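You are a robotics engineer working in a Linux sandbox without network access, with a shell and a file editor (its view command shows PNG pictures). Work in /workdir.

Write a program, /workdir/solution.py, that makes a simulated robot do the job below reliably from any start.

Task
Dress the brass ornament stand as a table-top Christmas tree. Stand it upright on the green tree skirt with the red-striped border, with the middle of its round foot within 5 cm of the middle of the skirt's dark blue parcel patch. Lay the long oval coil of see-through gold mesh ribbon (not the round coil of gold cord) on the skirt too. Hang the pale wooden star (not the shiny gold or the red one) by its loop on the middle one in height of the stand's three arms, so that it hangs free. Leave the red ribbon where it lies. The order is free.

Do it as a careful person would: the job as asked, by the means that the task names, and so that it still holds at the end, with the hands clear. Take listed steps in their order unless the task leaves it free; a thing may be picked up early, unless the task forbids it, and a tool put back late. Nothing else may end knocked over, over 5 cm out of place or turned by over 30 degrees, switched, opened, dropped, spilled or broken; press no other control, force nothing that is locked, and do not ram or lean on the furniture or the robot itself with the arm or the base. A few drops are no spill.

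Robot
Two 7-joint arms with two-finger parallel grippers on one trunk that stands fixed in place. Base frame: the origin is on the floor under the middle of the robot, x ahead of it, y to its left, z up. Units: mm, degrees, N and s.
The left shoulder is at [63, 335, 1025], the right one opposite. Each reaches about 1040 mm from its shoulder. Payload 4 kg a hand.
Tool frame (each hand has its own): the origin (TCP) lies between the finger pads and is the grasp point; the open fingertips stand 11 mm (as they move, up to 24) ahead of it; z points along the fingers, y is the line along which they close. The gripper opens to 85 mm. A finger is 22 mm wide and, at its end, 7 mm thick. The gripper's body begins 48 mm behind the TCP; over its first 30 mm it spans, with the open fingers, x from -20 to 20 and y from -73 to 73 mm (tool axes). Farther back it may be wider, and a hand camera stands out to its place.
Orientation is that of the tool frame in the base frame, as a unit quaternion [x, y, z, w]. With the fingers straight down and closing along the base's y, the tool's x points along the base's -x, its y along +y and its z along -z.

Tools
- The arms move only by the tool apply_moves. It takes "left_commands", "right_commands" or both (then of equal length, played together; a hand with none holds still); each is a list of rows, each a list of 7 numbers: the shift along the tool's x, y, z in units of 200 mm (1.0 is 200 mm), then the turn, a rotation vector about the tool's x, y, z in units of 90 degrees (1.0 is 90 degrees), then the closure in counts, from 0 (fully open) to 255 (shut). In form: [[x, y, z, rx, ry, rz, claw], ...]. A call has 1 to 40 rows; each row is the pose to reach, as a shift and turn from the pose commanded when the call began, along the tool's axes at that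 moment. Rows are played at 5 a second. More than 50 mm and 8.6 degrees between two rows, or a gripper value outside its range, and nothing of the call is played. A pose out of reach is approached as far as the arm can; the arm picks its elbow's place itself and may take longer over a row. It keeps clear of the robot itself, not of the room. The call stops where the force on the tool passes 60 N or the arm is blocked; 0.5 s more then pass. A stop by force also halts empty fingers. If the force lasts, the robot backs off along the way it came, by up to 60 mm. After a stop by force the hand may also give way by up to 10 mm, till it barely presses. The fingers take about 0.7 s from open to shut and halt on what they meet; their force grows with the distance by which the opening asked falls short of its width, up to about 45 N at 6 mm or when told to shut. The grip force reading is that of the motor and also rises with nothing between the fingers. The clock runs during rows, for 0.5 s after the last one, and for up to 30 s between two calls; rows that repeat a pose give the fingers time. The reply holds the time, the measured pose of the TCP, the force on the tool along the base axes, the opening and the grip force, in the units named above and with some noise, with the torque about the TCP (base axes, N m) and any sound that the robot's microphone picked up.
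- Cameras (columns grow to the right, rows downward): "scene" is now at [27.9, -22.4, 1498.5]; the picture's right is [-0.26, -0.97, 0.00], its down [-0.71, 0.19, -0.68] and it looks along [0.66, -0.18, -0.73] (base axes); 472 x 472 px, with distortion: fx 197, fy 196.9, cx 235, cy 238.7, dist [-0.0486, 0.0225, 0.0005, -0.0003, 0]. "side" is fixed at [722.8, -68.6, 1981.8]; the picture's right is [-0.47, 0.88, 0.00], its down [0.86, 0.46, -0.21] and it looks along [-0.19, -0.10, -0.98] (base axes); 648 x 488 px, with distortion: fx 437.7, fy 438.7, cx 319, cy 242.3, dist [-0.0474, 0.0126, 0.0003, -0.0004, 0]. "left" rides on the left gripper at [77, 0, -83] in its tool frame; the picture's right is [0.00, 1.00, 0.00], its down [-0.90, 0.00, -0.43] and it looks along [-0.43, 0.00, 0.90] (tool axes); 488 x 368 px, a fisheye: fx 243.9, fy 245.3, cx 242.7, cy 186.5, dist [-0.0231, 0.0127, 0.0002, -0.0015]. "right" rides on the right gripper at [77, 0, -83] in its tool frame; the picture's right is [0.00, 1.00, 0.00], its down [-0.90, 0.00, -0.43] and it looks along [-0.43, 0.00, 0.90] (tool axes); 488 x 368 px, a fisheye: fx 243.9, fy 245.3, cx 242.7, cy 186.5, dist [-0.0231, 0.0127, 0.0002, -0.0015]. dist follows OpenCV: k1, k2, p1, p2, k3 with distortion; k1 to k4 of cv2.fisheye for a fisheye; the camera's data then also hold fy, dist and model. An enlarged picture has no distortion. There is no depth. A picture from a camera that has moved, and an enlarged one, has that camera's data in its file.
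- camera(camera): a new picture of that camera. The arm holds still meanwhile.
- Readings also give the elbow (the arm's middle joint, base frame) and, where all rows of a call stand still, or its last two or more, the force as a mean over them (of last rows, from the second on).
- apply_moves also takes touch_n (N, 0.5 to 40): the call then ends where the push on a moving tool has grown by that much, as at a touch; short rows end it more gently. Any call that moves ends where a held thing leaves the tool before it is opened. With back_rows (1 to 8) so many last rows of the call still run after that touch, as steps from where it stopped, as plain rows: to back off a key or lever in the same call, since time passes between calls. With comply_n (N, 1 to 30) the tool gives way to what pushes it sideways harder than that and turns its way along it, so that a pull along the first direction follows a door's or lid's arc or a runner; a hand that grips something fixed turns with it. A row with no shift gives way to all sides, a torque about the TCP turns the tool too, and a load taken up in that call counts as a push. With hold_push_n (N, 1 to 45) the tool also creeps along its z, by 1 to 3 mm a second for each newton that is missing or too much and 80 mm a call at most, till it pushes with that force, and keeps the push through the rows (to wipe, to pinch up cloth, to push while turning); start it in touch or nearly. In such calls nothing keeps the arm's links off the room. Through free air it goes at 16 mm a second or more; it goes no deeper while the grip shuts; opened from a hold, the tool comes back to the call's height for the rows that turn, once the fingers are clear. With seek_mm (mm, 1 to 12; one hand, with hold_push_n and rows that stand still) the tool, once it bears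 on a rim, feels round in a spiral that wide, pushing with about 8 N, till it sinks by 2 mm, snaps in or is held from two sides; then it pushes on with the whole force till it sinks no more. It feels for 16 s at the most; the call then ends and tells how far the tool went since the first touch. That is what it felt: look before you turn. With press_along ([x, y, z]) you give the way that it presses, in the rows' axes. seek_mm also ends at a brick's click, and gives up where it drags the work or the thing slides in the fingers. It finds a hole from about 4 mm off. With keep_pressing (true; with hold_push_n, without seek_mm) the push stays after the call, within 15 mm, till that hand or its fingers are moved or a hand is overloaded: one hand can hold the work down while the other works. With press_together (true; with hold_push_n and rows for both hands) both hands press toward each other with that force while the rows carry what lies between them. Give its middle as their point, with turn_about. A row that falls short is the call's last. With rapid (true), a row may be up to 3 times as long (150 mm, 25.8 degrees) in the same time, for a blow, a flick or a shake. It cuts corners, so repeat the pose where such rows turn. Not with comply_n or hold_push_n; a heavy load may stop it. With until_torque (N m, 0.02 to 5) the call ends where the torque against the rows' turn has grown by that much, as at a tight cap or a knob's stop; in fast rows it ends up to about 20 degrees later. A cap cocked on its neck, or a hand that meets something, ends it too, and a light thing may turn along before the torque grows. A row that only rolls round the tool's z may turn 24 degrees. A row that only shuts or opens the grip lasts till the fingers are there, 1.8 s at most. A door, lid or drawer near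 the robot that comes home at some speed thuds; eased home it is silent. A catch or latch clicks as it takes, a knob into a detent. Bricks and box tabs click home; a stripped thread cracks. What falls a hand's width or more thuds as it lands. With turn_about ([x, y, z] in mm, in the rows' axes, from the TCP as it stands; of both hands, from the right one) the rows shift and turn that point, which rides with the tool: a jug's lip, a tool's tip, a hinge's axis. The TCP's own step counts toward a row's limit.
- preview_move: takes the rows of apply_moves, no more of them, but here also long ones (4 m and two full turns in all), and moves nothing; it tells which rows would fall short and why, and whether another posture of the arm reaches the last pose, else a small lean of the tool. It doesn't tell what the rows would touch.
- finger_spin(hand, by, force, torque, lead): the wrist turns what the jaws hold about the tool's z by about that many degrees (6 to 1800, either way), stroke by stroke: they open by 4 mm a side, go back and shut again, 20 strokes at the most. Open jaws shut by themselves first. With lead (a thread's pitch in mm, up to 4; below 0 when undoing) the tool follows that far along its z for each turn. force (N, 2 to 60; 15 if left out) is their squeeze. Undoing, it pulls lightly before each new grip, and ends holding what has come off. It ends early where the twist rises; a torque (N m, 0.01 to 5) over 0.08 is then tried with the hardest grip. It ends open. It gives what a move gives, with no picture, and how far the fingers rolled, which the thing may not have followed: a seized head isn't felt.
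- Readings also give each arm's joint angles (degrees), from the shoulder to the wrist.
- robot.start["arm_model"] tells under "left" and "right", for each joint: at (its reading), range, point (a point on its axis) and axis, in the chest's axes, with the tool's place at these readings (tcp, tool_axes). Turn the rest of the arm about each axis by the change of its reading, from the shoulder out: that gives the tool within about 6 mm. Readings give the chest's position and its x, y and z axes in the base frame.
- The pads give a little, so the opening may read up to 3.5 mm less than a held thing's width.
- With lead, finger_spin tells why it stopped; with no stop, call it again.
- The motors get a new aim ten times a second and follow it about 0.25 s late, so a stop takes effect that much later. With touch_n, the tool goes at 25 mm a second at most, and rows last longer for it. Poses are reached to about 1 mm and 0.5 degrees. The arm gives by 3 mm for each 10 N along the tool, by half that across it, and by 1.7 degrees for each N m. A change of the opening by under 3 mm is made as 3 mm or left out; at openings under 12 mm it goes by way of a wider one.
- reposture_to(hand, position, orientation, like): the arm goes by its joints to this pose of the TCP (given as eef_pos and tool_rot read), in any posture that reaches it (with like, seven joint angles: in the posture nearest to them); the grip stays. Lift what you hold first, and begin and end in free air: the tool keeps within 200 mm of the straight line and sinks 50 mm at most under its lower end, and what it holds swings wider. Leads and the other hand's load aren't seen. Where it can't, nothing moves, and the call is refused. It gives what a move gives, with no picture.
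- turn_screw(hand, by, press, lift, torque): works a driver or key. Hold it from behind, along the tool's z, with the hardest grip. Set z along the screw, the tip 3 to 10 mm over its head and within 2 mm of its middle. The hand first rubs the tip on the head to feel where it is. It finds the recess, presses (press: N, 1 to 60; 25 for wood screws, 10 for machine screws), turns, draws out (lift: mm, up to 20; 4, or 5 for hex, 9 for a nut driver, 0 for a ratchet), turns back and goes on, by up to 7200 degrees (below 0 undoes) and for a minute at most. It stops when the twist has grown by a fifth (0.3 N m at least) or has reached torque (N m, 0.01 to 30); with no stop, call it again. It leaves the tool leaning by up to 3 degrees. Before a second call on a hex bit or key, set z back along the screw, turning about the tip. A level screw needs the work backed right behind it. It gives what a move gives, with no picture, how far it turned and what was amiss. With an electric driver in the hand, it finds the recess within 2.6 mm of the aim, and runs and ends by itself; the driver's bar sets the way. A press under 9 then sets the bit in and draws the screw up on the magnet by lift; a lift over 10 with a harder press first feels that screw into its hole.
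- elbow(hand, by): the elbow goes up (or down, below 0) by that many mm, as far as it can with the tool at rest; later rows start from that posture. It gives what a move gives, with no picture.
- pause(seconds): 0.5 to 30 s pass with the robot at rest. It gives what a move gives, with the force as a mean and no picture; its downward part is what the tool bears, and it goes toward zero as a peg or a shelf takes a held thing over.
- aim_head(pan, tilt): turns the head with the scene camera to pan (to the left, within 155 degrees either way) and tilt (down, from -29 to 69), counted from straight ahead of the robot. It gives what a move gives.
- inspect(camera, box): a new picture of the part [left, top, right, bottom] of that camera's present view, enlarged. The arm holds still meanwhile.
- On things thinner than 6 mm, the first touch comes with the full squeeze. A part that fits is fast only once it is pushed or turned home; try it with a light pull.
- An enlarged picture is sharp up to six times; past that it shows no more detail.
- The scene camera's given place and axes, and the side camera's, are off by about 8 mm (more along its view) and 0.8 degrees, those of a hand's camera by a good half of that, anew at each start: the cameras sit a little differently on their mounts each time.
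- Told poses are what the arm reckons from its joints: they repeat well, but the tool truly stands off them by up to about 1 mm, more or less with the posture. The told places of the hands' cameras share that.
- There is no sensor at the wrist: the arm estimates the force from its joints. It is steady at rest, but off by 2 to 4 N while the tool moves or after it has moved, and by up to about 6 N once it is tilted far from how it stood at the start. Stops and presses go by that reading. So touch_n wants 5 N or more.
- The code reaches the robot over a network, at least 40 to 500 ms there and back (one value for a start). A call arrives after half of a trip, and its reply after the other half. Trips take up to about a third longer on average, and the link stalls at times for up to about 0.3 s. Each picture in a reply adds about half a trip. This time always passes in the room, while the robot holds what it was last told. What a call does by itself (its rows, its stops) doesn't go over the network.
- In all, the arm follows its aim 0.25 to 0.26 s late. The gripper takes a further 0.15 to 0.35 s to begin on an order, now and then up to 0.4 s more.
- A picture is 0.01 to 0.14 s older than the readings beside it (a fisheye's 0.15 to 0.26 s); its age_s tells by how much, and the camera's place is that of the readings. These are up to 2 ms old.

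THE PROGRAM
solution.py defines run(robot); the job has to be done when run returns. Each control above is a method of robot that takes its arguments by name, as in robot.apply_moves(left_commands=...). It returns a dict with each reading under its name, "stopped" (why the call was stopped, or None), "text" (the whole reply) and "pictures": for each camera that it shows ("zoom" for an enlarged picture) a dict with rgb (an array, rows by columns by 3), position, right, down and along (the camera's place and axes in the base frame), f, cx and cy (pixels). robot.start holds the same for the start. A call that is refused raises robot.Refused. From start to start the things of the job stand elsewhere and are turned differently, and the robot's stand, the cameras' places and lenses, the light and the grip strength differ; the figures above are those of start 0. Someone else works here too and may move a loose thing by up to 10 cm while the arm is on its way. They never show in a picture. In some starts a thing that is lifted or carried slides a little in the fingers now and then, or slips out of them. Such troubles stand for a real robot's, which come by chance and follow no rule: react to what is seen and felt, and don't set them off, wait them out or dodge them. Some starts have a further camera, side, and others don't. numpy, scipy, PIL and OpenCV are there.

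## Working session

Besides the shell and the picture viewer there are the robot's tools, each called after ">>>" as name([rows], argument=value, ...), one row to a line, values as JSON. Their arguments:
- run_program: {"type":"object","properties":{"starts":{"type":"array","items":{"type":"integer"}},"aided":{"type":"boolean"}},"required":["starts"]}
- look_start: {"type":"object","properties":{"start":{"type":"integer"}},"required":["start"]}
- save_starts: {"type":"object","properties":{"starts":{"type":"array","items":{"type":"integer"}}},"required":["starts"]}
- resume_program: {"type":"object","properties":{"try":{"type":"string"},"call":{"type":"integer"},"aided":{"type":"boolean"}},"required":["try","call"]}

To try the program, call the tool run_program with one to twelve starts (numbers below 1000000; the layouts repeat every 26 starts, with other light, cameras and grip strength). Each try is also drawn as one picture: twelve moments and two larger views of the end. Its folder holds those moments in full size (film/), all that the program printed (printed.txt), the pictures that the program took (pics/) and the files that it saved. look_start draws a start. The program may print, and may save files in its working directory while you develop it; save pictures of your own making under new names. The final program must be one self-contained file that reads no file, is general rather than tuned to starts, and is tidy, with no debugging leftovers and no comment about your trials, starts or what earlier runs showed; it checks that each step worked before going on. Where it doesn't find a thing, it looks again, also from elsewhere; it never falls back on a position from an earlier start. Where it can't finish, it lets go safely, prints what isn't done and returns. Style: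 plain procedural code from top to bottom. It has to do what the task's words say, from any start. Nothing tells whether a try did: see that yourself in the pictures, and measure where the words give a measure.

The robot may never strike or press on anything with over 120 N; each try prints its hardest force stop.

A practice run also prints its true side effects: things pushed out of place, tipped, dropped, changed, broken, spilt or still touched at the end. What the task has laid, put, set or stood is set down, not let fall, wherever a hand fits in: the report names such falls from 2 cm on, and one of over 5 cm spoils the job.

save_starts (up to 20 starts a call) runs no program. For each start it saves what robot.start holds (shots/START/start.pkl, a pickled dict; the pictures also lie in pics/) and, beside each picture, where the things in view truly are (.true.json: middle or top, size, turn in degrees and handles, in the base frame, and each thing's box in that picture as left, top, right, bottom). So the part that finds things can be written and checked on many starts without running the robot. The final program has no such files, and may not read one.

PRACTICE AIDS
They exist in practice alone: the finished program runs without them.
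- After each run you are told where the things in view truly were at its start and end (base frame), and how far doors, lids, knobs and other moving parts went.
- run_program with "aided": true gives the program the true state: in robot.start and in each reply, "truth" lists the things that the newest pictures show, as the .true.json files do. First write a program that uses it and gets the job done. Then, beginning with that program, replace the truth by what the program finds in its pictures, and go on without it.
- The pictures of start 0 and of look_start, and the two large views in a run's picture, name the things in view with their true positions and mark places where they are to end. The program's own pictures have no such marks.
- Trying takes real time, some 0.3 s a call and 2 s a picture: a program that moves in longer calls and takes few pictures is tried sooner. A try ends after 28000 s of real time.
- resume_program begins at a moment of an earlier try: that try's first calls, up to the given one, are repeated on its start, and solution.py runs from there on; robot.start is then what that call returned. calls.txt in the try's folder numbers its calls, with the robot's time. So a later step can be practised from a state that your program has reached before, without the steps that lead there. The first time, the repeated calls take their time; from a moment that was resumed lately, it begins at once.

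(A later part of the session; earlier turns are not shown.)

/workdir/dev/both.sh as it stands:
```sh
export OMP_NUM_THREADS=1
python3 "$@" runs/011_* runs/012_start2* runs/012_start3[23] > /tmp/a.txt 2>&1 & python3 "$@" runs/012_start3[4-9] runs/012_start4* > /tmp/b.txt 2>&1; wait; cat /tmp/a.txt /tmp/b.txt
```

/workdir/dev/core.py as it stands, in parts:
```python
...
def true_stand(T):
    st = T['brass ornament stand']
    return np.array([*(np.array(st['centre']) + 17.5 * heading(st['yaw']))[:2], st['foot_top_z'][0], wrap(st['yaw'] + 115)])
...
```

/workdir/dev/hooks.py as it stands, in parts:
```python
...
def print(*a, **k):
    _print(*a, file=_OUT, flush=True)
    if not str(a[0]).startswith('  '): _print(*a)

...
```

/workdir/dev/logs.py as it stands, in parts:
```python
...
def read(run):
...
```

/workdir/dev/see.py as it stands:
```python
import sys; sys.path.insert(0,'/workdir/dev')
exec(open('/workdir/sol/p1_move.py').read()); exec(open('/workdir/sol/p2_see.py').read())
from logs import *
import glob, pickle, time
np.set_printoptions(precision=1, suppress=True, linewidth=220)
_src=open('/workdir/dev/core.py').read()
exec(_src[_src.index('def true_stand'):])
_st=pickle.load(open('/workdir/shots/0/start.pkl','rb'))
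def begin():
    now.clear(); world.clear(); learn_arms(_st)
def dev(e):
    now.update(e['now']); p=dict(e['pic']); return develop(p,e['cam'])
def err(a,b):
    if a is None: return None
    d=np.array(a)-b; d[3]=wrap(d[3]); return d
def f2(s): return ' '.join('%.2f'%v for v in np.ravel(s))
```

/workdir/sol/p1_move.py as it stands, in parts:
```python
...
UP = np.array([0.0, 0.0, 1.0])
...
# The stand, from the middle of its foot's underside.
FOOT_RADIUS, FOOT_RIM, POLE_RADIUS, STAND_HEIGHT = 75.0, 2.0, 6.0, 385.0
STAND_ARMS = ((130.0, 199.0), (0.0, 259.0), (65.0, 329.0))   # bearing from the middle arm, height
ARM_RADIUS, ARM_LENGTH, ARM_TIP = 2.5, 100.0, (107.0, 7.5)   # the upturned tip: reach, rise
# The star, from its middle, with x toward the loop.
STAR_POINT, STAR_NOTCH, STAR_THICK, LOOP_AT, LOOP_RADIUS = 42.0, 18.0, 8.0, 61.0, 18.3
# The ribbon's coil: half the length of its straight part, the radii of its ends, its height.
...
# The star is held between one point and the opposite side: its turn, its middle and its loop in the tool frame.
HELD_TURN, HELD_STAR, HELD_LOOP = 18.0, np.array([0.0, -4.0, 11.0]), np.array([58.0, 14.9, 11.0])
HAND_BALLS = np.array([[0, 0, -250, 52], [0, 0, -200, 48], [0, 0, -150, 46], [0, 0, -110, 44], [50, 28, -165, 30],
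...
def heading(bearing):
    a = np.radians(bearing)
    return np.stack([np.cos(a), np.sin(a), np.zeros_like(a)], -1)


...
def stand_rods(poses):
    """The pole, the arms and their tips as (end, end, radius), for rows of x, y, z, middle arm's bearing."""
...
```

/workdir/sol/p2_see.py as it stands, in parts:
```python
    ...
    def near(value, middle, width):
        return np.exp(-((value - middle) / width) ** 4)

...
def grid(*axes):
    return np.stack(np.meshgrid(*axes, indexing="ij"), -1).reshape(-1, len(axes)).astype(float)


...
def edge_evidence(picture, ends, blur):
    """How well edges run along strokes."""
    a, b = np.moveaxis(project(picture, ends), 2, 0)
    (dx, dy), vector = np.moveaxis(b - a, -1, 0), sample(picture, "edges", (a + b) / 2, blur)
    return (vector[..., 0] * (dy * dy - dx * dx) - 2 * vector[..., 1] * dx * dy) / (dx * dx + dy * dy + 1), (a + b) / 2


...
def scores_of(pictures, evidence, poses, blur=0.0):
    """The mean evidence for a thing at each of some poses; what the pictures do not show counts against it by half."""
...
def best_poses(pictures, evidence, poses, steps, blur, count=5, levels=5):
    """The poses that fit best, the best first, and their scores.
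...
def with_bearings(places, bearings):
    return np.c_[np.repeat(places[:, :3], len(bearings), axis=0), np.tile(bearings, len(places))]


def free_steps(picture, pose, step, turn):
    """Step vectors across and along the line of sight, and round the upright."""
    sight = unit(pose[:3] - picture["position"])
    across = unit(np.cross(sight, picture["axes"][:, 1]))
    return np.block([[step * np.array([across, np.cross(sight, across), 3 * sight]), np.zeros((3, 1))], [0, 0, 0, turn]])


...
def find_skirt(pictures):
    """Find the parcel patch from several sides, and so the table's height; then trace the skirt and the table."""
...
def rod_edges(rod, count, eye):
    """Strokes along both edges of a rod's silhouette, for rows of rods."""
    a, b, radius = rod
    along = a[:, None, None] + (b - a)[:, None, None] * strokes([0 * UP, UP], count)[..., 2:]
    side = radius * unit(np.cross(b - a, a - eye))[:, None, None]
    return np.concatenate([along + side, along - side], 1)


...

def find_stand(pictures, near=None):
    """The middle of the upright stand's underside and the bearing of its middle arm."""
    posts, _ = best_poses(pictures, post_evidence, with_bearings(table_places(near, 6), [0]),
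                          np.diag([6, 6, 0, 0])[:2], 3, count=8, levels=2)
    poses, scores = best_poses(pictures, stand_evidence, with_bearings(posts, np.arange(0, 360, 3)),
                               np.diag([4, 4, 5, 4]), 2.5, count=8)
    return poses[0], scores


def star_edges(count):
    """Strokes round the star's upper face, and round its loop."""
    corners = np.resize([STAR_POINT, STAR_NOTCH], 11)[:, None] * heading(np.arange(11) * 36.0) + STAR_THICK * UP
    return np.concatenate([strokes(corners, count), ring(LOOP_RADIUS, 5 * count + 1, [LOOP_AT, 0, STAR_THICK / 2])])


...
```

View /workdir/view/a.png

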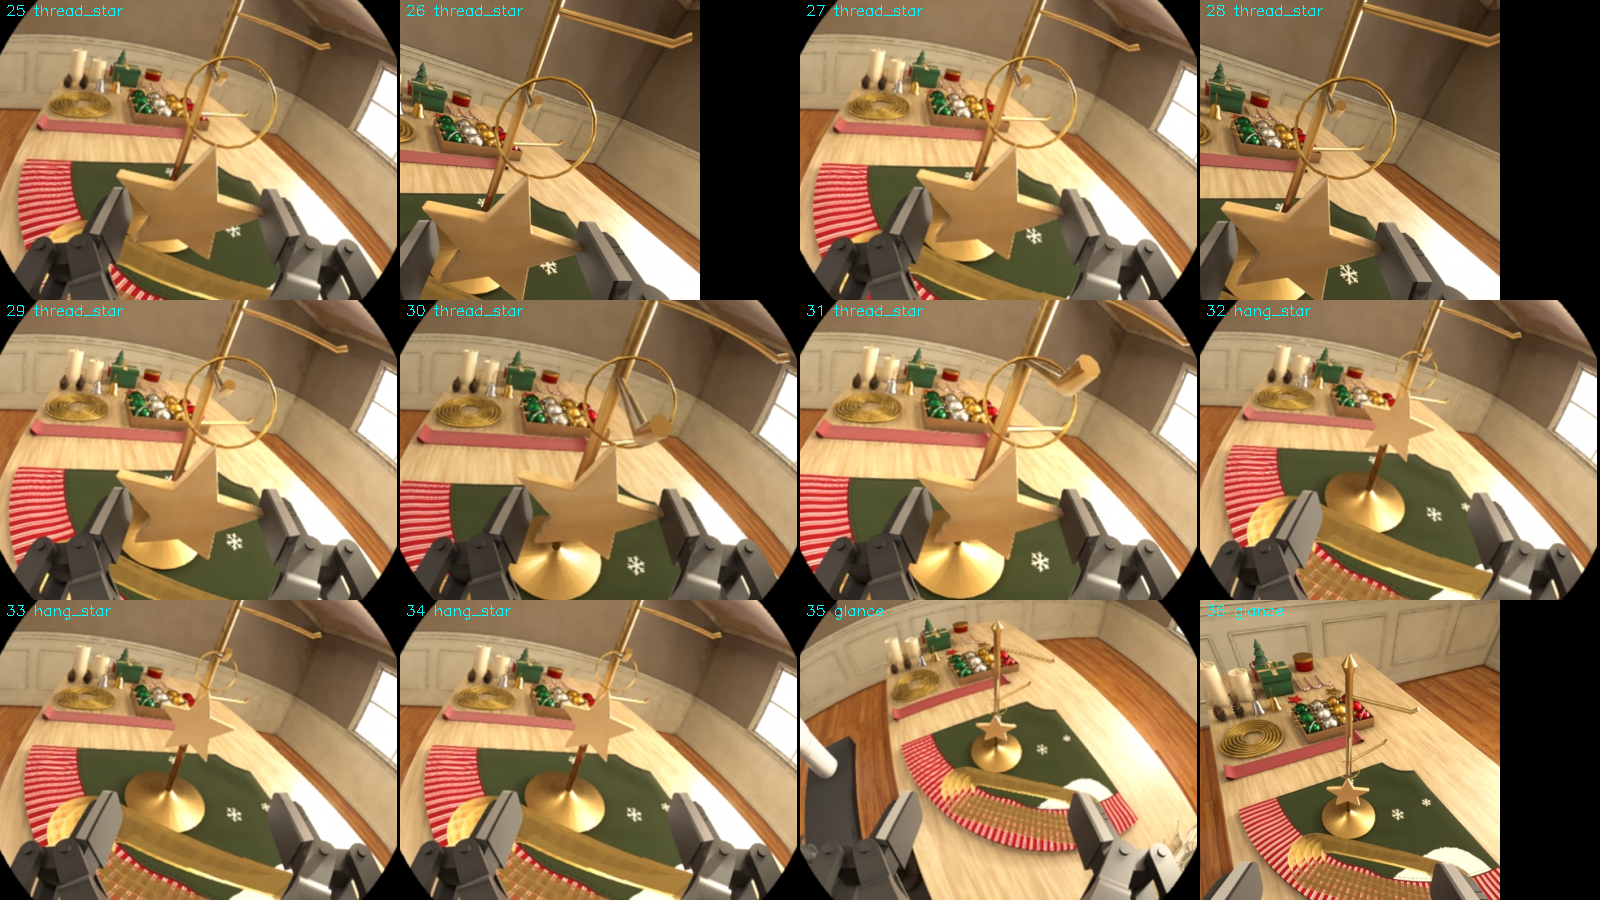

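```bash
cd /workdir && python3 - <<'EOF'
s=open('sol/p1_move.py').read()
s=s.replace('FOOT_RADIUS, FOOT_RIM, POLE_RADIUS, STAND_HEIGHT = 75.0, 2.0, 6.0, 385.0','FOOT_RADIUS, FOOT_RIM, POLE_RADIUS, STAND_HEIGHT = 75.2, 6.2, 5.8, 385.0')
s=s.replace('(0.0, 259.0)','(0.0, 258.3)').replace('(107.0, 7.5)','(107.2, 7.2)')
s=s.replace('42.0, 18.0, 8.0, 61.0, 18.3','41.7, 18.6, 8.0, 60.1, 18.1')
s=s.replace('np.array([0.0, -4.0, 11.0]), np.array([58.0, 14.9, 11.0])','np.array([0.0, -4.0, 9.0]), np.array([57.2, 14.6, 9.0])')
open('sol/p1_move.py','w').write(s)
s=open('sol/p2_see.py').read()
a=s.index('def find_stand'); b=s.index('def star_edges')
s=s[:a]+'''def arm_evidence(picture, poses, blur):
    rods = [rod_edges(rod, count, picture["position"]) for rod, count in zip(stand_rods(poses)[1:], (7, 1) * 3)]
    return edge_evidence(picture, np.concatenate(rods, 1), blur)


def best_posts(pictures, near):
    places = with_bearings(table_places(near, 6), [0 if near is None else near[3]])
    posts, _ = best_poses(pictures, post_evidence, places, np.diag([6, 6, 0, 0])[:2], 3, count=10, levels=2)
    return best_poses(pictures, post_evidence, posts, free_steps(pictures[0], posts[0], 3, 0)[:3], 2, count=3, levels=4)


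def find_post(pictures, near):
    """The stand's place from its foot and pole alone, with its bearing as last seen."""
    poses, scores = best_posts(pictures, near)
    return poses[0], scores


def find_stand(pictures, near=None):
    """The middle of the upright stand's underside and the bearing of its middle arm."""
    poses = with_bearings(best_posts(pictures, near)[0], np.arange(0, 360, 2))
    poses, scores = best_poses(pictures, stand_evidence, poses, free_steps(pictures[0], poses[0], 3, 4), 3, count=10)
    return poses[0], np.r_[scores[0], scores_of(pictures, arm_evidence, poses[:1]), scores[1:]]


'''+s[b:]
open('sol/p2_see.py','w').write(s)
EOF
cat > dev/v8.py <<'EOF'
exec(open('/workdir/dev/see.py').read())
rng=np.random.default_rng(0)
for r in sys.argv[1:]:
    L=read(r); begin()
    P=[dev(e) for e in L[:4]]
    find_skirt(P); T=L[3]['truth']
    t0=time.time(); p,s=find_stand(P); print(r,'survey',err(p,true_stand(T)),f2(s[:2]),'t %.1f'%(time.time()-t0))
    for i,e in enumerate(L):
        if e['zoom'] or 'glance' not in e['tag'] or not ('place_stand' in e['tag'] or e['tag'][0]=='locate'): continue
        P=[dev(e)]
        if i+1<len(L) and L[i+1]['zoom']: P.append(dev(L[i+1]))
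        t=true_stand(e['truth']); near=t+np.r_[rng.uniform(-70,70,2),0,0]
        f=find_post if 'carry_stand' in e['tag'] else find_stand
        t0=time.time(); p,s=f(P,near); t0=time.time()-t0
        fs=[]
        keepf=table_places
        def table_places(n,st,k=keepf):
            x=k(n,st); return x[np.linalg.norm(x[:,:2]-t[:2],axis=1)>45]
        p2,s2=f(P,near)
        table_places=keepf
        print('   %3d'%i,f.__name__[5:],len(P),err(p,t),f2(s[:2]),'t %.1f'%t0,' false',f2(s2[:2]),'%.0f'%np.linalg.norm(p2[:2]-t[:2]))
EOF
time bash dev/both.sh dev/v8.py
```

```text
runs/011_start0 survey [ 1.4  0.7 -0.4  0.2] 0.42 0.26 t 2.2
    11 stand 2 [-1.5  1.8 -0.7  1.1] 0.77 0.83 t 0.5  false 0.23 0.17 67
    13 post 1 [-2.6 -0.9  3.2  0. ] 0.86 0.18 t 0.0  false 0.25 0.23 43
    14 post 1 [-1.2 -0.8  2.7  0. ] 0.75 0.24 t 0.0  false 0.22 0.22 173
    18 stand 2 [-2.2 -1.2  1.5  0.8] 0.59 0.33 t 0.5  false 0.29 0.23 83
    20 post 1 [-2.  -2.1  3.7  0. ] 0.77 0.29 t 0.0  false 0.29 0.25 77
    21 post 1 [-1.6 -1.5  4.1  0. ] 0.73 0.15 t 0.1  false 0.17 0.15 185
    25 stand 2 [-1.8 -2.3  2.3  0.6] 0.71 0.56 t 0.5  false 0.26 0.22 53
    42 stand 2 [-1.3 -2.2  1.9  0.5] 0.59 0.55 t 0.5  false 0.24 0.17 58
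runs/011_start2 survey [ 4.3  0.1 -6.9 -1.4] 0.43 0.28 t 2.1
    11 stand 2 [ 8.2 -0.1 -7.   0.1] 0.64 0.57 t 0.5  false 0.31 0.24 61
    13 post 1 [0.5 1.  6.2 0. ] 0.80 0.24 t 0.0  false 0.24 0.22 48
    14 post 1 [-0.5  0.3  5.1  0. ] 0.64 0.21 t 0.0  false 0.23 0.20 116
    18 stand 2 [ 6.2  3.7  0.3 -0.5] 0.72 0.50 t 0.5  false 0.25 0.13 83
    35 stand 2 [ 8.   0.3 -0.  -0.5] 0.66 0.47 t 0.5  false 0.22 0.24 113
runs/011_start4 survey [ 0.2 -0.9 -0.4 -0.6] 0.48 0.44 t 2.0
    11 stand 2 [ 2.3 -1.8 -3.6 -0.9] 0.62 0.51 t 0.4  false 0.29 0.23 41
    13 post 1 [-0.7 -0.3  4.6  0. ] 0.76 0.28 t 0.0  false 0.28 0.27 100
    14 post 1 [-1.4 -0.2  5.1  0. ] 0.63 0.29 t 0.1  false 0.29 0.27 89
    18 stand 2 [ 0.9  2.1 -0.1 -0.5] 0.56 0.40 t 0.5  false 0.23 0.19 77
    35 stand 2 [ 1.8  1.7  0.7 -0.2] 0.56 0.56 t 0.4  false 0.29 0.18 104
runs/011_start5 survey [ 0.1 -1.2  4.1 -1.1] 0.55 0.37 t 1.8
    11 stand 2 [ 1.5 -1.6  3.1  0.1] 0.51 0.47 t 0.4  false 0.18 0.17 77
    13 post 1 [-1.2  0.8  2.8  0. ] 0.81 0.31 t 0.0  false 0.31 0.23 172
    14 post 1 [0.1 0.5 2.5 0. ] 0.67 0.31 t 0.1  false 0.31 0.30 84
    18 stand 2 [ 1.4 -1.2  1.2  0. ] 0.71 0.59 t 0.5  false 0.27 0.20 55
    35 stand 2 [ 1.9 -0.8  2.8 -2. ] 0.52 0.36 t 0.5  false 0.25 0.20 99
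runs/012_start27 survey [-1.3  2.9  1.4 -0.5] 0.34 0.32 t 2.1
    11 stand 2 [-2.8  4.2  4.6  0. ] 0.68 0.77 t 0.4  false 0.28 0.22 34
    13 post 1 [-1.8 -0.2  2.9  0. ] 0.90 0.32 t 0.0  false 0.30 0.22 50
    14 post 1 [-2.5 -1.6  4.5  0. ] 0.66 0.34 t 0.1  false 0.18 0.17 71
    18 stand 2 [-2.6 -0.3  1.   0.4] 0.79 0.74 t 0.5  false 0.28 0.20 81
    20 post 1 [-1.4 -2.9  4.2  0. ] 0.86 0.28 t 0.1  false 0.28 0.24 59
    21 post 1 [-1.  -3.   5.5  0. ] 0.64 0.27 t 0.0  false 0.28 0.27 73
    25 stand 2 [-3.2  1.5  1.1 -0.4] 0.76 0.54 t 0.5  false 0.26 0.20 51
    47 stand 2 [-2.7  0.2  2.  -2.8] 0.56 0.38 t 0.5  false 0.27 0.19 90
runs/012_start29 survey [-3.4 -0.4  3.  -1.1] 0.44 0.35 t 1.9
    11 stand 2 [-1.4  0.   1.2 -0.8] 0.59 0.57 t 0.5  false 0.22 0.14 64
    13 post 1 [-0.7 -0.6  4.1  0. ] 0.78 0.26 t 0.1  false 0.20 0.20 134
    14 post 1 [ 0.  -0.8  2.9  0. ] 0.64 0.21 t 0.1  false 0.25 0.19 63
    18 stand 2 [ 0.5 -0.9  0.4 -0.2] 0.68 0.47 t 0.5  false 0.27 0.20 156
    35 stand 2 [-0.4 -1.5  4.4 -3.8] 0.51 0.32 t 0.5  false 0.24 0.23 93
runs/012_start32 survey [ 0.6 -1.6  0.9  0.2] 0.48 0.24 t 2.1
    11 stand 2 [ 0.6 -1.7 -2.2 -0.9] 0.41 0.32 t 0.5  false 0.18 0.11 46
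    13 post 1 [-0.5  0.4  2.3  0. ] 0.62 0.22 t 0.1  false 0.19 0.17 152
    14 post 1 [-0.8 -0.5  3.7  0. ] 0.60 0.22 t 0.1  false 0.20 0.18 85
    18 stand 2 [ 0.1 -2.7  5.6 -1.5] 0.56 0.27 t 0.5  false 0.22 0.25 40
    35 stand 2 [ 1.1 -3.4  4.8 -5.6] 0.45 0.26 t 0.5  false 0.20 0.18 88
runs/012_start33 survey [ 0.2 -0.9  0.4  0. ] 0.54 0.35 t 2.1
    11 stand 2 [ 4.9 -1.1 -8.  -0.5] 0.56 0.44 t 0.5  false 0.28 0.13 38
    13 post 1 [-1.   1.5  3.5  0. ] 0.78 0.26 t 0.1  false 0.21 0.21 145
    14 post 1 [0.3 0.2 2.5 0. ] 0.59 0.19 t 0.1  false 0.21 0.16 127
    18 stand 2 [ 2.6  1.8  0.4 -0.2] 0.57 0.37 t 0.5  false 0.28 0.23 75
    35 stand 2 [ 3.2  1.1  1.2 -1. ] 0.54 0.47 t 0.5  false 0.25 0.28 103
runs/012_start34 survey [ 2.   0.3 -1.2  0.6] 0.48 0.37 t 2.0
    11 stand 2 [ 3.3  0.3 -4.3  0.4] 0.67 0.60 t 0.5  false 0.29 0.31 52
    13 post 1 [-0.2  1.4  4.4  0. ] 0.90 0.32 t 0.0  false 0.32 0.22 156
    14 post 1 [-0.6  1.3  4.   0. ] 0.75 0.25 t 0.1  false 0.16 0.15 80
    18 stand 2 [ 0.6  1.1 -0.5  0.6] 0.67 0.43 t 0.5  false 0.27 0.27 89
    40 stand 2 [ 0.   0.7 -0.4  0.1] 0.80 0.68 t 0.5  false 0.25 0.20 57
runs/012_start35 survey [-1.4  3.4  3.4 -1.9] 0.42 0.29 t 2.0
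    11 stand 2 [ 1.6 -0.7  2.5  0.4] 0.57 0.41 t 0.5  false 0.27 0.15 41
    13 post 1 [-0.8 -0.9  6.5  0. ] 0.80 0.29 t 0.1  false 0.20 0.18 62
    14 post 1 [-0.3 -0.9  6.5  0. ] 0.69 0.29 t 0.1  false 0.18 0.15 84
    18 stand 2 [ 2.6  6.  -0.6  2.2] 0.55 0.37 t 0.5  false 0.29 0.23 89
    20 post 1 [-0.1 -1.9  6.2  0. ] 0.80 0.23 t 0.1  false 0.23 0.23 147
    21 post 1 [-0.7  1.5  3.8  0. ] 0.68 0.30 t 0.1  false 0.30 0.29 149
    25 stand 2 [ 1.9  3.1  0.4 -1.2] 0.63 0.52 t 0.5  false 0.15 0.15 116
    42 stand 2 [ 1.6  3.8  2.4 -1.2] 0.54 0.53 t 0.5  false 0.26 0.16 91
runs/012_start36 survey [-1.1 -0.6  3.1 -0.5] 0.52 0.34 t 1.9
    11 stand 2 [ 0.7 -2.  -0.   0. ] 0.62 0.60 t 0.4  false 0.27 0.19 43
    13 post 1 [-0.4 -1.1  2.9  0. ] 0.69 0.22 t 0.0  false 0.24 0.21 74
    14 post 1 [-1.  -1.1  3.7  0. ] 0.65 0.23 t 0.1  false 0.22 0.21 66
    18 stand 2 [ 2.7 -0.1  1.7 -0.6] 0.56 0.58 t 0.4  false 0.20 0.17 92
    40 stand 2 [ 3.2  0.2  1.5 -0.2] 0.57 0.53 t 0.4  false 0.33 0.28 84
runs/012_start37 survey [-2.5 -0.9  1.7 -0.9] 0.37 0.40 t 1.9
    11 stand 2 [-3.  -2.1  1.2 -1.1] 0.63 0.70 t 0.4  false 0.29 0.27 45
    13 post 1 [-1.3 -2.1  3.5  0. ] 0.68 0.31 t 0.0  false 0.31 0.22 44
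    14 post 1 [-1.1 -1.8  3.9  0. ] 0.57 0.30 t 0.1  false 0.25 0.22 55
    18 stand 2 [ 1.7 -2.1  2.2 -0.9] 0.60 0.47 t 0.5  false 0.29 0.17 84
    20 post 1 [ 0.7 -3.1  4.1  0. ] 0.76 0.29 t 0.0  false 0.29 0.25 125
    21 post 1 [ 1.2 -0.2  4.1  0. ] 0.51 0.29 t 0.1  false 0.35 0.29 85
    25 stand 2 [ 0.  -2.9  2.5 -1.2] 0.62 0.41 t 0.5  false 0.17 0.13 62
    42 stand 2 [ 2.2 -1.   1.5 -1.4] 0.53 0.44 t 0.5  false 0.28 0.23 104
runs/012_start39 survey [  6.9  -1.9 -12.   -5.5] 0.39 0.14 t 2.0
    11 stand 2 [ 2.3  0.9 -1.8  0.2] 0.59 0.42 t 0.5  false 0.27 0.23 42
    13 post 1 [-0.9  1.8  3.9  0. ] 0.67 0.31 t 0.0  false 0.32 0.23 209
    14 post 1 [-0.6  0.7  2.7  0. ] 0.54 0.22 t 0.1  false 0.24 0.20 76
    18 stand 2 [ 0.1 -0.5  2.6 -0.4] 0.65 0.42 t 0.5  false 0.25 0.21 73
    35 stand 2 [ 1.7  1.2  0.3 -0.4] 0.68 0.53 t 0.5  false 0.27 0.28 101
runs/012_start42 survey [ 0.9  1.6 -9.5 -2.8] 0.37 0.16 t 2.0
    11 stand 2 [ 0.2  0.  -2.1  1.2] 0.66 0.63 t 0.5  false 0.28 0.14 46
    13 post 1 [-1.4 -1.8  2.9  0. ] 0.58 0.22 t 0.0  false 0.28 0.22 174
    14 post 1 [-1.5 -0.8  2.8  0. ] 0.47 0.30 t 0.0  false 0.30 0.18 61
    18 stand 2 [-0.4 -1.2  3.4 -0.2] 0.67 0.47 t 0.5  false 0.26 0.19 66
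    20 post 1 [-1.6 -1.9  4.6  0. ] 0.69 0.31 t 0.1  false 0.31 0.30 85
    21 post 1 [-0.6 -0.2  2.6  0. ] 0.53 0.34 t 0.0  false 0.34 0.30 92
    25 stand 2 [-0.7 -0.4  2.   0.2] 0.70 0.54 t 0.5  false 0.26 0.25 70
    42 stand 2 [-0.6  0.3  1.2  0.2] 0.52 0.58 t 0.5  false 0.28 0.25 93
runs/012_start43 survey [-2.8  3.2 -1.   1. ] 0.50 0.32 t 2.0
    11 stand 2 [ 2.5  1.5 -5.3  0.8] 0.67 0.60 t 0.5  false 0.22 0.16 68
    13 post 1 [-1.1 -0.8  2.   0. ] 0.80 0.23 t 0.0  false 0.26 0.23 139
    14 post 1 [-0.3 -1.4  3.   0. ] 0.68 0.24 t 0.1  false 0.28 0.24 172
    18 stand 2 [-5.4  1.7  1.3  0.1] 0.73 0.54 t 0.5  false 0.20 0.21 78
    35 stand 2 [-2.9 -0.1  0.2 -0.1] 0.54 0.53 t 0.5  false 0.28 0.13 81
runs/012_start47 survey [ 3.8 -0.9 -3.2  1.1] 0.45 0.30 t 2.2
    11 stand 2 [-0.6  1.1  2.5  0. ] 0.60 0.43 t 0.5  false 0.25 0.18 44
    13 post 1 [2.3 1.  3.  0. ] 0.83 0.46 t 0.1  false 0.17 0.16 152
    14 post 1 [0.6 1.9 4.  0. ] 0.86 0.22 t 0.1  false 0.20 0.19 60
    18 stand 2 [-0.9  1.4  2.9  0.6] 0.77 0.56 t 0.5  false 0.16 0.15 84
    35 stand 2 [-1.9 -0.5  1.   1.2] 0.62 0.57 t 0.5  false 0.29 0.20 74
real	1m2.192s
user	2m1.242s
sys	0m0.544s
```

```bash
cd /workdir && cat > dev/v9.py <<'EOF'
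exec(open('/workdir/dev/see.py').read())
rng=np.random.default_rng(0)
def tip(s): return s[:3]+258.3*UP+100*heading(s[3])
for r in sys.argv[1:]:
    L=read(r); begin()
    P=[dev(e) for e in L[:4]]
    find_skirt(P)
    for i,e in enumerate(L):
        if not e['zoom'] and e['now'][e['cam']+'_opening']>84.5 and i>3 and e['cam']=='right': dev(e)
        if e['zoom'] or 'thread_star' not in e['tag'] or not L[i+1]['zoom']: continue
        P=[dev(e),dev(L[i+1])]
        t=true_stand(e['truth']); near=t+np.r_[rng.uniform(-70,70,2),0,0]
        out=[]
        for Q in (P[:1],P):
            p,s=find_stand(Q,near); d=tip(p)-tip(t)
            out+=[err(p,t),f2(s[:2]),'tip %.1f %.1f %.1f |'%(d@heading(t[3]),d@heading(t[3]+90),d[2])]
        print(r[5:],i,'%.0f'%e['now']['right_opening'],*out)
EOF
time bash dev/both.sh dev/v9.py; python3 dev/v9.py runs/013*
```

```text
011_start0 32 66 [-0.1 -0.6  1.2  0.4] 0.35 0.40 tip 0.6 0.5 1.2 | [-0.5  0.6  0.   0.5] 0.30 0.39 tip -0.6 0.4 0.0 |
011_start0 34 66 [-1.4 -1.2  1.7 76. ] 0.31 0.30 tip -74.7 95.5 1.7 | [-0.6 -1.3 -0.3  0.6] 0.29 0.33 tip 1.3 0.4 -0.3 |
011_start2 25 64 [ 64.8 140.3   4.4 -88.9] 0.27 0.23 tip -119.0 -253.1 4.4 | [ 67.8 140.6   6.2 106.9] 0.30 0.25 tip -152.7 -58.6 6.2 |
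011_start2 27 64 [ 79.8 137.  -11.5  46.6] 0.29 0.26 tip -67.6 -81.7 -11.5 | [  0.8   0.4   8.1 -76.5] 0.32 0.28 tip -77.3 -97.9 8.1 |
011_start4 25 66 [0.7 0.3 1.4 0.6] 0.38 0.30 tip -0.5 1.7 1.4 | [ 0.6 -1.5  1.   0.2] 0.34 0.42 tip 1.2 1.4 1.0 |
011_start4 27 66 [0.7 0.1 1.9 0.6] 0.37 0.35 tip -0.3 1.8 1.9 | [  1.2   0.3  -1.5 110.8] 0.29 0.27 tip -136.0 94.6 -1.5 |
011_start5 25 66 [ -0.3  -2.7   6.8 152.5] 0.32 0.24 tip -186.0 46.6 6.8 | [-1.1 -5.9  4.6  0.4] 0.33 0.29 tip 5.9 1.4 4.6 |
011_start5 27 66 [ 0.7  0.7  0.6 72.5] 0.29 0.26 tip -70.8 95.9 0.6 | [ 1.8  3.5  2.9 20.9] 0.29 0.18 tip -10.4 36.3 2.9 |
012_start27 37 66 [ -1.    0.6   1.8 116.1] 0.35 0.30 tip -144.3 88.6 1.8 | [-1.1  0.7 -0.2  0.1] 0.37 0.32 tip -0.4 -1.0 -0.2 |
012_start27 39 66 [-2.5 -4.8  4.1 -4.8] 0.31 0.28 tip 4.9 -9.3 4.1 | [-0.9  2.4 -0.6  0.1] 0.34 0.33 tip -2.1 -1.3 -0.6 |
012_start29 25 66 [-102.4   79.5   -3.2   15. ] 0.16 0.12 tip -57.8 -91.8 -3.2 | [-115.3   89.8   -7.4  -70.8] 0.18 0.21 tip -128.6 -226.9 -7.4 |
012_start29 27 66 [-0.7 -4.4  2.9  0.6] 0.26 0.21 tip 4.4 1.4 2.9 | [ -0.   -3.7   3.5 173.4] 0.27 0.17 tip -195.7 12.3 3.5 |
012_start32 25 66 [ 0.6 -2.3  3.3  0.1] 0.35 0.17 tip 1.9 1.7 3.3 | [ 1.2 -1.6  0.8 -0.2] 0.35 0.30 tip 1.1 1.2 0.8 |
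012_start32 27 66 [ 0.7 -1.9  5.  -0.2] 0.36 0.21 tip 1.5 0.9 5.0 | [ 0.9 -2.2  4.8 -0.2] 0.31 0.24 tip 1.8 1.2 4.8 |
012_start33 25 64 [ 1.2  1.   2.6 -2.5] 0.31 0.29 tip -1.2 -3.3 2.6 | [ 1.5  1.7  2.1 -2.6] 0.29 0.23 tip -2.1 -3.4 2.1 |
012_start33 27 64 [ -2.5 -18.6  -0.8  84. ] 0.24 0.28 tip -70.8 99.9 -0.8 | [ -1.7 -16.3  -6.7 -65.5] 0.22 0.25 tip -42.2 -90.2 -6.7 |
012_start34 30 56 [  0.6  -0.1   1.2 112.4] 0.43 0.27 tip -138.7 92.7 1.2 | [0.8 0.  1.  0. ] 0.44 0.35 tip -0.8 0.1 1.0 |
012_start34 32 56 [ 2.9  0.3  0.6 -0.6] 0.48 0.36 tip -2.9 -0.8 0.6 | [ 1.4  0.1  0.8 -0.4] 0.49 0.38 tip -1.4 -0.5 0.8 |
012_start35 32 67 [0.  2.4 2.1 0.5] 0.29 0.32 tip -2.4 0.4 2.1 | [  0.3   1.4   3.9 118.8] 0.29 0.18 tip -149.5 87.7 3.9 |
012_start35 34 67 [ 0.5  3.   2.3 -0.1] 0.35 0.43 tip -3.0 -0.3 2.3 | [ 0.3 -0.4  2.2 -0.4] 0.33 0.39 tip 0.3 -0.3 2.2 |
012_start36 30 66 [1.2 0.9 1.1 0.8] 0.37 0.36 tip -0.8 2.5 1.1 | [ 0.1 12.4 -2.  -0.4] 0.27 0.31 tip -12.4 -0.1 -2.0 |
012_start36 32 66 [ 1.3 -7.2  3.1 80.8] 0.24 0.23 tip -76.7 99.8 3.1 | [  0.8  -5.1   1.2 108.8] 0.24 0.28 tip -127.0 95.3 1.2 |
012_start37 32 65 [  2.6  -0.1  -1.8 110.1] 0.28 0.32 tip -135.1 96.4 -1.8 | [  0.4  -8.5   3.  113.8] 0.27 0.28 tip -132.3 94.5 3.0 |
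012_start37 34 65 [ -0.1  -7.4   4.4 112.2] 0.30 0.34 tip -130.8 94.8 4.4 | [ -0.3  -9.    4.2 109.1] 0.26 0.24 tip -124.1 97.0 4.2 |
012_start39 25 66 [  -2.4    0.9    6.4 -133. ] 0.42 0.27 tip -165.8 -74.0 6.4 | [0.3 0.2 0.9 0.2] 0.42 0.45 tip -0.3 0.2 0.9 |
012_start39 27 66 [  -0.2    0.5    6.8 -124.9] 0.39 0.35 tip -157.0 -82.5 6.8 | [  -0.9   -0.     6.2 -124.8] 0.37 0.32 tip -156.1 -82.2 6.2 |
012_start42 32 66 [ -1.9  -3.2  -3.3 112.2] 0.28 0.35 tip -134.5 91.1 -3.3 | [ -1.7  -2.1  -3.9 112. ] 0.26 0.33 tip -135.1 91.2 -3.9 |
012_start42 34 66 [ -2.9  -8.7  -5.5 111.8] 0.25 0.25 tip -128.1 91.1 -5.5 | [ -1.    6.7  -9.4 -65.2] 0.24 0.18 tip -64.7 -92.6 -9.4 |
012_start43 25 66 [-1.4  0.2 -0.4  1. ] 0.39 0.33 tip -0.3 0.4 -0.4 | [-0.8 -1.4 -0.8  0.9] 0.36 0.40 tip 1.4 0.7 -0.8 |
012_start43 27 66 [-0.6 -0.3 -0.4 48.9] 0.29 0.22 tip -33.9 74.7 -0.4 | [-0.3 -1.2 -0.4  1. ] 0.35 0.36 tip 1.2 1.4 -0.4 |
012_start47 25 66 [ -1.1   1.4  -1.9 115.8] 0.35 0.29 tip -144.6 88.7 -1.9 | [ -0.9   3.1  -2.7 119. ] 0.31 0.28 tip -151.4 86.0 -2.7 |
012_start47 27 66 [ -1.3   0.1   0.2 115.2] 0.36 0.39 tip -142.6 89.2 0.2 | [-1.3  1.   1.7  1.2] 0.29 0.27 tip -0.8 0.7 1.7 |
013_start34 25 76 [  39.     4.9   11.  -133.5] 0.38 0.27 tip -208.0 -69.9 11.0 | [  38.9    4.6   10.9 -133.6] 0.34 0.26 tip -208.1 -69.5 10.9 |
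013_start34 27 76 [ 24.5   3.7   4.5 -10.2] 0.32 0.22 tip -26.3 -16.8 4.5 | [  22.5    3.1    7.4 -133.9] 0.32 0.24 tip -192.0 -70.8 7.4 |
013_start36 25 76 [  2.2  96.3  -4.6 160.1] 0.25 0.28 tip -290.3 37.9 -4.6 | [  3.3  54.3   0.2 162.2] 0.24 0.22 tip -249.5 34.7 0.2 |
013_start36 27 76 [ 0.1 -7.9  0.6 -0.8] 0.37 0.30 tip 7.9 -1.4 0.6 | [ 2.3 27.7 -1.9 -8.2] 0.26 0.21 tip -28.7 -11.5 -1.9 |
013_start48 25 76 [  13.3   22.2    2.7 -135.2] 0.30 0.21 tip -196.9 -68.2 2.7 | [ 12.8  20.9   2.6 112.8] 0.29 0.22 tip -163.1 94.6 2.6 |
013_start48 27 76 [ 21.4  34.8   3.5 -66. ] 0.32 0.27 tip -100.0 -87.4 3.5 | [  23.5   37.9   -1.9 -135.6] 0.28 0.17 tip -215.9 -65.5 -1.9 |
real	0m41.613s
user	1m20.187s
sys	0m1.247s
```

```bash
cd /workdir && cat dev/v6.py | head -40; cat > dev/v9.py <<'EOF'
exec(open('/workdir/dev/see.py').read())
rng=np.random.default_rng(0)
def tip(s): return s[:3]+258.3*UP+100*heading(s[3])
def crown_evidence(picture, poses, blur):
    rods = stand_rods(poses)
    rods[0] = (poses[:, :3] + 220 * UP, poses[:, :3] + 350 * UP, POLE_RADIUS)
    rods = [rod_edges(rod, count, picture["position"]) for rod, count in zip(rods, (8, 7, 1, 8, 3, 8, 2))]
    return edge_evidence(picture, np.concatenate(rods, 1), blur)
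def refit(P,near):
    out=heading(near[3]); side=heading(near[3]+90)
    steps=np.array([[*(2*side),-np.degrees(2/100)],[0,0,0,1.2],[0,0,2,0]])
    poses=near+grid(np.arange(-4,5),np.arange(-6,7),np.arange(-5,6))@steps
    p,s=best_poses(P,crown_evidence,poses,np.vstack([steps,[*(4*out),0]]),1.2,count=6,levels=4)
    return p[0],s
for r in sys.argv[1:]:
    L=read(r); begin()
    P=[dev(e) for e in L[:4]]
    find_skirt(P)
    for i,e in enumerate(L):
        if not e['zoom'] and e['now'][e['cam']+'_opening']>84.5 and i>3 and e['cam']=='right': dev(e)
        if e['zoom'] or 'thread_star' not in e['tag'] or not L[i+1]['zoom']: continue
        P=[dev(e),dev(L[i+1])]
        t=true_stand(e['truth']); near=t+np.r_[rng.uniform(-5,5,3),rng.uniform(-3,3)]
        out=[]
        for Q in (P[:1],P[1:],P):
            p,s=refit(Q,near); d=tip(p)-tip(t)
            far=t+np.r_[rng.uniform(25,60)*heading(rng.uniform(0,360)),0]
            out+=[f2(s[:1]),'(%.2f)'%refit(Q,far)[1][0],'tip %5.1f %5.1f %5.1f %5.1f |'%(d@heading(t[3]),d@heading(t[3]+90),d[2],err(p,t)[3])]
        print(r[5:],i,*out)
EOF
time bash dev/both.sh dev/v9.py; python3 dev/v9.py runs/013*
```

```text
exec(open('/workdir/dev/see.py').read())
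ims=[]
for r,i in (('runs/011_start0',18),('runs/012_start42',20),('runs/012_start32',11)):
    L=read(r); begin(); P=[dev(e) for e in L[:4]]; find_skirt(P)
    e=L[i]; P=[dev(e)]
    if L[i+1]['zoom']: P.append(dev(L[i+1]))
    t=true_stand(e['truth']); p,s=find_stand(P,t); q=P[-1]
    _,uv=stand_evidence(q,p[None],0)
    lo=np.maximum(uv[0].min(0)-30,0).astype(int); hi=np.minimum(uv[0].max(0)+30,q['rgb'].shape[1::-1]).astype(int)
    im=cv2.resize(q['rgb'][lo[1]:hi[1],lo[0]:hi[0]],None,fx=3,fy=3,interpolation=cv2.INTER_CUBIC)
    for a in (uv[0]-lo+.5)*3-.5: cv2.circle(im,tuple(np.round(a).astype(int)),2,(0,255,0),-1)
    ims+=[im]
    ims+=[np.linalg.norm(q['edges'],axis=2)[lo[1]:hi[1],lo[0]:hi[0]]*110]
montage(ims[::2]+ims[1::2],3,'a',520,700)
011_start0 32 0.39 (0.17) tip  -1.7   0.4   0.3   0.6 | 0.46 (0.34) tip   1.8   0.2  -0.7   0.7 | 0.42 (0.24) tip  -1.2   0.5   0.0   0.9 |
011_start0 34 0.33 (0.18) tip  -2.0   0.3  -0.1   1.1 | 0.42 (0.20) tip   1.0   0.1  -0.3   0.8 | 0.38 (0.21) tip  -2.0   0.3   0.3   1.1 |
011_start2 25 0.34 (0.22) tip  -0.6  15.5   5.2   3.9 | 0.45 (0.32) tip   4.5  -0.0   1.8   0.2 | 0.35 (0.24) tip   4.7   0.1   1.7   0.3 |
011_start2 27 0.29 (0.21) tip  -3.7   4.9   2.0   2.8 | 0.43 (0.30) tip   0.2  -0.1   2.7   0.4 | 0.35 (0.24) tip  -0.4  -0.0   2.9   0.4 |
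011_start4 25 0.40 (0.15) tip   6.2   1.7   3.3   0.3 | 0.62 (0.23) tip   2.0   1.5   0.7   0.2 | 0.47 (0.24) tip   1.5   1.6   0.9   0.2 |
011_start4 27 0.46 (0.34) tip   3.1   1.7   2.9   0.1 | 0.63 (0.17) tip   1.1   1.8   1.1   0.1 | 0.54 (0.17) tip   1.1   1.8   1.1   0.2 |
011_start5 25 0.43 (0.33) tip   2.2   0.9  -0.8   0.3 | 0.51 (0.20) tip   0.9   1.2   0.4   0.2 | 0.44 (0.21) tip   5.4   1.0  -0.7   0.2 |
011_start5 27 0.33 (0.22) tip  -1.2   0.8  -2.0   0.3 | 0.45 (0.20) tip  -8.5   1.2  -2.5   0.2 | 0.37 (0.18) tip  -4.7   1.1  -1.3   0.3 |
012_start27 37 0.36 (0.36) tip  -4.6  -0.8  -0.2   0.1 | 0.47 (0.17) tip  -1.3  -1.4  -0.8  -0.1 | 0.39 (0.34) tip  -2.3  -1.6  -0.7  -0.3 |
012_start27 39 0.36 (0.13) tip  -5.5  -1.5   0.3  -0.3 | 0.45 (0.24) tip  -6.8  -2.1   0.1  -0.8 | 0.40 (0.15) tip  -6.3  -1.6   0.1  -0.5 |
012_start29 25 0.37 (0.17) tip   5.4   1.0  -2.1   0.1 | 0.50 (0.14) tip   2.9   1.2  -0.7   0.2 | 0.39 (0.30) tip  -0.1   1.2  -1.2   0.2 |
012_start29 27 0.33 (0.16) tip   3.2   1.3   2.2   0.5 | 0.53 (0.14) tip   2.3   1.3  -0.6   0.2 | 0.40 (0.12) tip   2.0   1.3  -0.4   0.2 |
012_start32 25 0.31 (0.22) tip  -6.3   1.8   1.8   0.0 | 0.50 (0.23) tip   1.7   1.3   0.7  -0.1 | 0.39 (0.21) tip   1.9   1.4   0.5  -0.0 |
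012_start32 27 0.28 (0.18) tip  -6.1   1.7  -2.4  -0.1 | 0.47 (0.19) tip   1.2   1.1   1.1  -0.1 | 0.35 (0.20) tip   1.2   1.1   1.1  -0.1 |
012_start33 25 0.38 (0.14) tip  -7.5   1.1  -0.0  -0.1 | 0.47 (0.30) tip   1.0   1.2   0.5  -0.1 | 0.35 (0.16) tip  -2.5   1.3   1.2  -0.1 |
012_start33 27 0.36 (0.32) tip   0.2   1.1   1.7  -0.3 | 0.49 (0.18) tip   0.5   1.1   0.5  -0.1 | 0.41 (0.11) tip   0.3   1.1   0.7  -0.1 |
012_start34 30 0.36 (0.20) tip  -1.6  -0.3   0.4  -0.1 | 0.68 (0.25) tip   0.4   0.2   0.7   0.3 | 0.52 (0.19) tip   0.4   0.1   0.8   0.2 |
012_start34 32 0.42 (0.15) tip   3.0  -0.5   1.6  -0.0 | 0.67 (0.38) tip   0.7   0.1   0.3   0.3 | 0.51 (0.23) tip   0.2   0.0   0.4   0.3 |
012_start35 32 0.36 (0.19) tip   0.4   6.5   2.5   3.1 | 0.59 (0.14) tip   6.5  -0.4   1.0  -0.4 | 0.44 (0.24) tip   6.8  -0.4   0.8  -0.4 |
012_start35 34 0.39 (0.26) tip  -3.2   0.4   2.5  -0.1 | 0.52 (0.24) tip   2.3   1.5   2.0   0.5 | 0.42 (0.15) tip  -0.2  -0.2   2.4  -0.4 |
012_start36 30 0.43 (0.20) tip  -1.7  -0.1   0.8  -0.2 | 0.44 (0.25) tip  -3.4  -4.9   0.4  -3.2 | 0.42 (0.27) tip   0.1   0.0   0.7  -0.4 |
012_start36 32 0.32 (0.23) tip   3.3  -1.1   7.6  -1.1 | 0.44 (0.36) tip   0.6  -0.7   0.4  -0.9 | 0.34 (0.16) tip  -0.9  -2.2   6.8  -1.8 |
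012_start37 32 0.35 (0.32) tip  -1.2   7.1   0.4   2.2 | 0.47 (0.21) tip   1.1   2.3   0.0  -0.6 | 0.41 (0.24) tip  -1.1   2.3  -0.3  -0.6 |
012_start37 34 0.32 (0.21) tip  -6.6   1.6  -0.5  -0.9 | 0.46 (0.21) tip   0.4   1.5   0.3  -0.9 | 0.38 (0.18) tip   0.4   1.4   0.3  -1.0 |
012_start39 25 0.48 (0.22) tip  -2.6  -0.4   0.8  -0.3 | 0.70 (0.30) tip  -0.3   0.2   0.7   0.1 | 0.57 (0.21) tip  -0.6   0.2   0.7   0.1 |
012_start39 27 0.41 (0.26) tip  -2.7  -0.2   0.3  -0.0 | 0.59 (0.38) tip   0.0   0.5   0.4   0.1 | 0.47 (0.19) tip  -0.2   0.5   0.4   0.2 |
012_start42 32 0.36 (0.20) tip   2.3  -0.3   1.5   1.1 | 0.45 (0.18) tip   3.3  -1.3   0.8   0.2 | 0.38 (0.32) tip   3.5  -0.2   0.8   0.9 |
012_start42 34 0.40 (0.21) tip   1.3  -0.1   1.4   1.0 | 0.49 (0.14) tip   2.6  -1.7   0.8   0.2 | 0.41 (0.13) tip   1.6  -1.6   0.7   0.3 |
012_start43 25 0.43 (0.37) tip   0.9   0.3   0.2   0.4 | 0.60 (0.26) tip   1.4   0.8  -0.8   0.8 | 0.50 (0.32) tip   1.1   0.8  -0.7   0.8 |
012_start43 27 0.39 (0.20) tip  -6.0   1.0  -1.8   0.9 | 0.50 (0.18) tip   2.0   1.4  -0.7   0.9 | 0.42 (0.16) tip   1.5   1.4  -0.5   0.9 |
012_start47 25 0.40 (0.20) tip  -0.8  -7.6  -1.9  -3.1 | 0.47 (0.30) tip  -0.4  -4.7   0.1  -1.6 | 0.38 (0.18) tip   2.5  -7.3  -1.0  -3.0 |
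012_start47 27 0.34 (0.32) tip  -2.0  -7.4   2.2  -3.0 | 0.51 (0.21) tip   0.1  -4.1   0.3  -1.4 | 0.39 (0.12) tip  -0.1  -4.1   0.4  -1.3 |
013_start34 25 0.53 (0.31) tip  -1.4  -4.1   1.3  -2.0 | 0.55 (0.17) tip  -2.1  -4.2   1.2  -2.5 | 0.53 (0.29) tip   1.7  -0.2   0.8  -0.0 |
013_start34 27 0.51 (0.24) tip  -1.0  -4.3   1.4  -1.9 | 0.54 (0.26) tip  -3.4   0.8   1.9   0.5 | 0.51 (0.25) tip   1.8  -0.6   0.7  -0.0 |
013_start36 25 0.53 (0.18) tip  -2.9  -0.6   0.8  -0.3 | 0.60 (0.17) tip  -0.2  -0.7   0.6  -0.6 | 0.52 (0.28) tip  -1.4  -0.7   0.8  -0.6 |
013_start36 27 0.51 (0.26) tip  -1.3  -0.3   0.1  -0.4 | 0.55 (0.26) tip   0.2  -0.3   0.2  -0.4 | 0.51 (0.20) tip  -0.1  -0.3   0.2  -0.4 |
013_start48 25 0.53 (0.20) tip  -0.5   1.7   0.8  -0.3 | 0.56 (0.33) tip   0.6   2.0   0.4  -0.3 | 0.52 (0.18) tip   0.1   2.0   0.6  -0.3 |
013_start48 27 0.55 (0.33) tip  -0.5   2.2   1.0  -0.1 | 0.58 (0.23) tip   0.0   2.0   0.8  -0.4 | 0.55 (0.26) tip   0.0   2.2   0.8  -0.4 |
real	0m39.496s
user	1m16.792s
sys	0m1.067s
```

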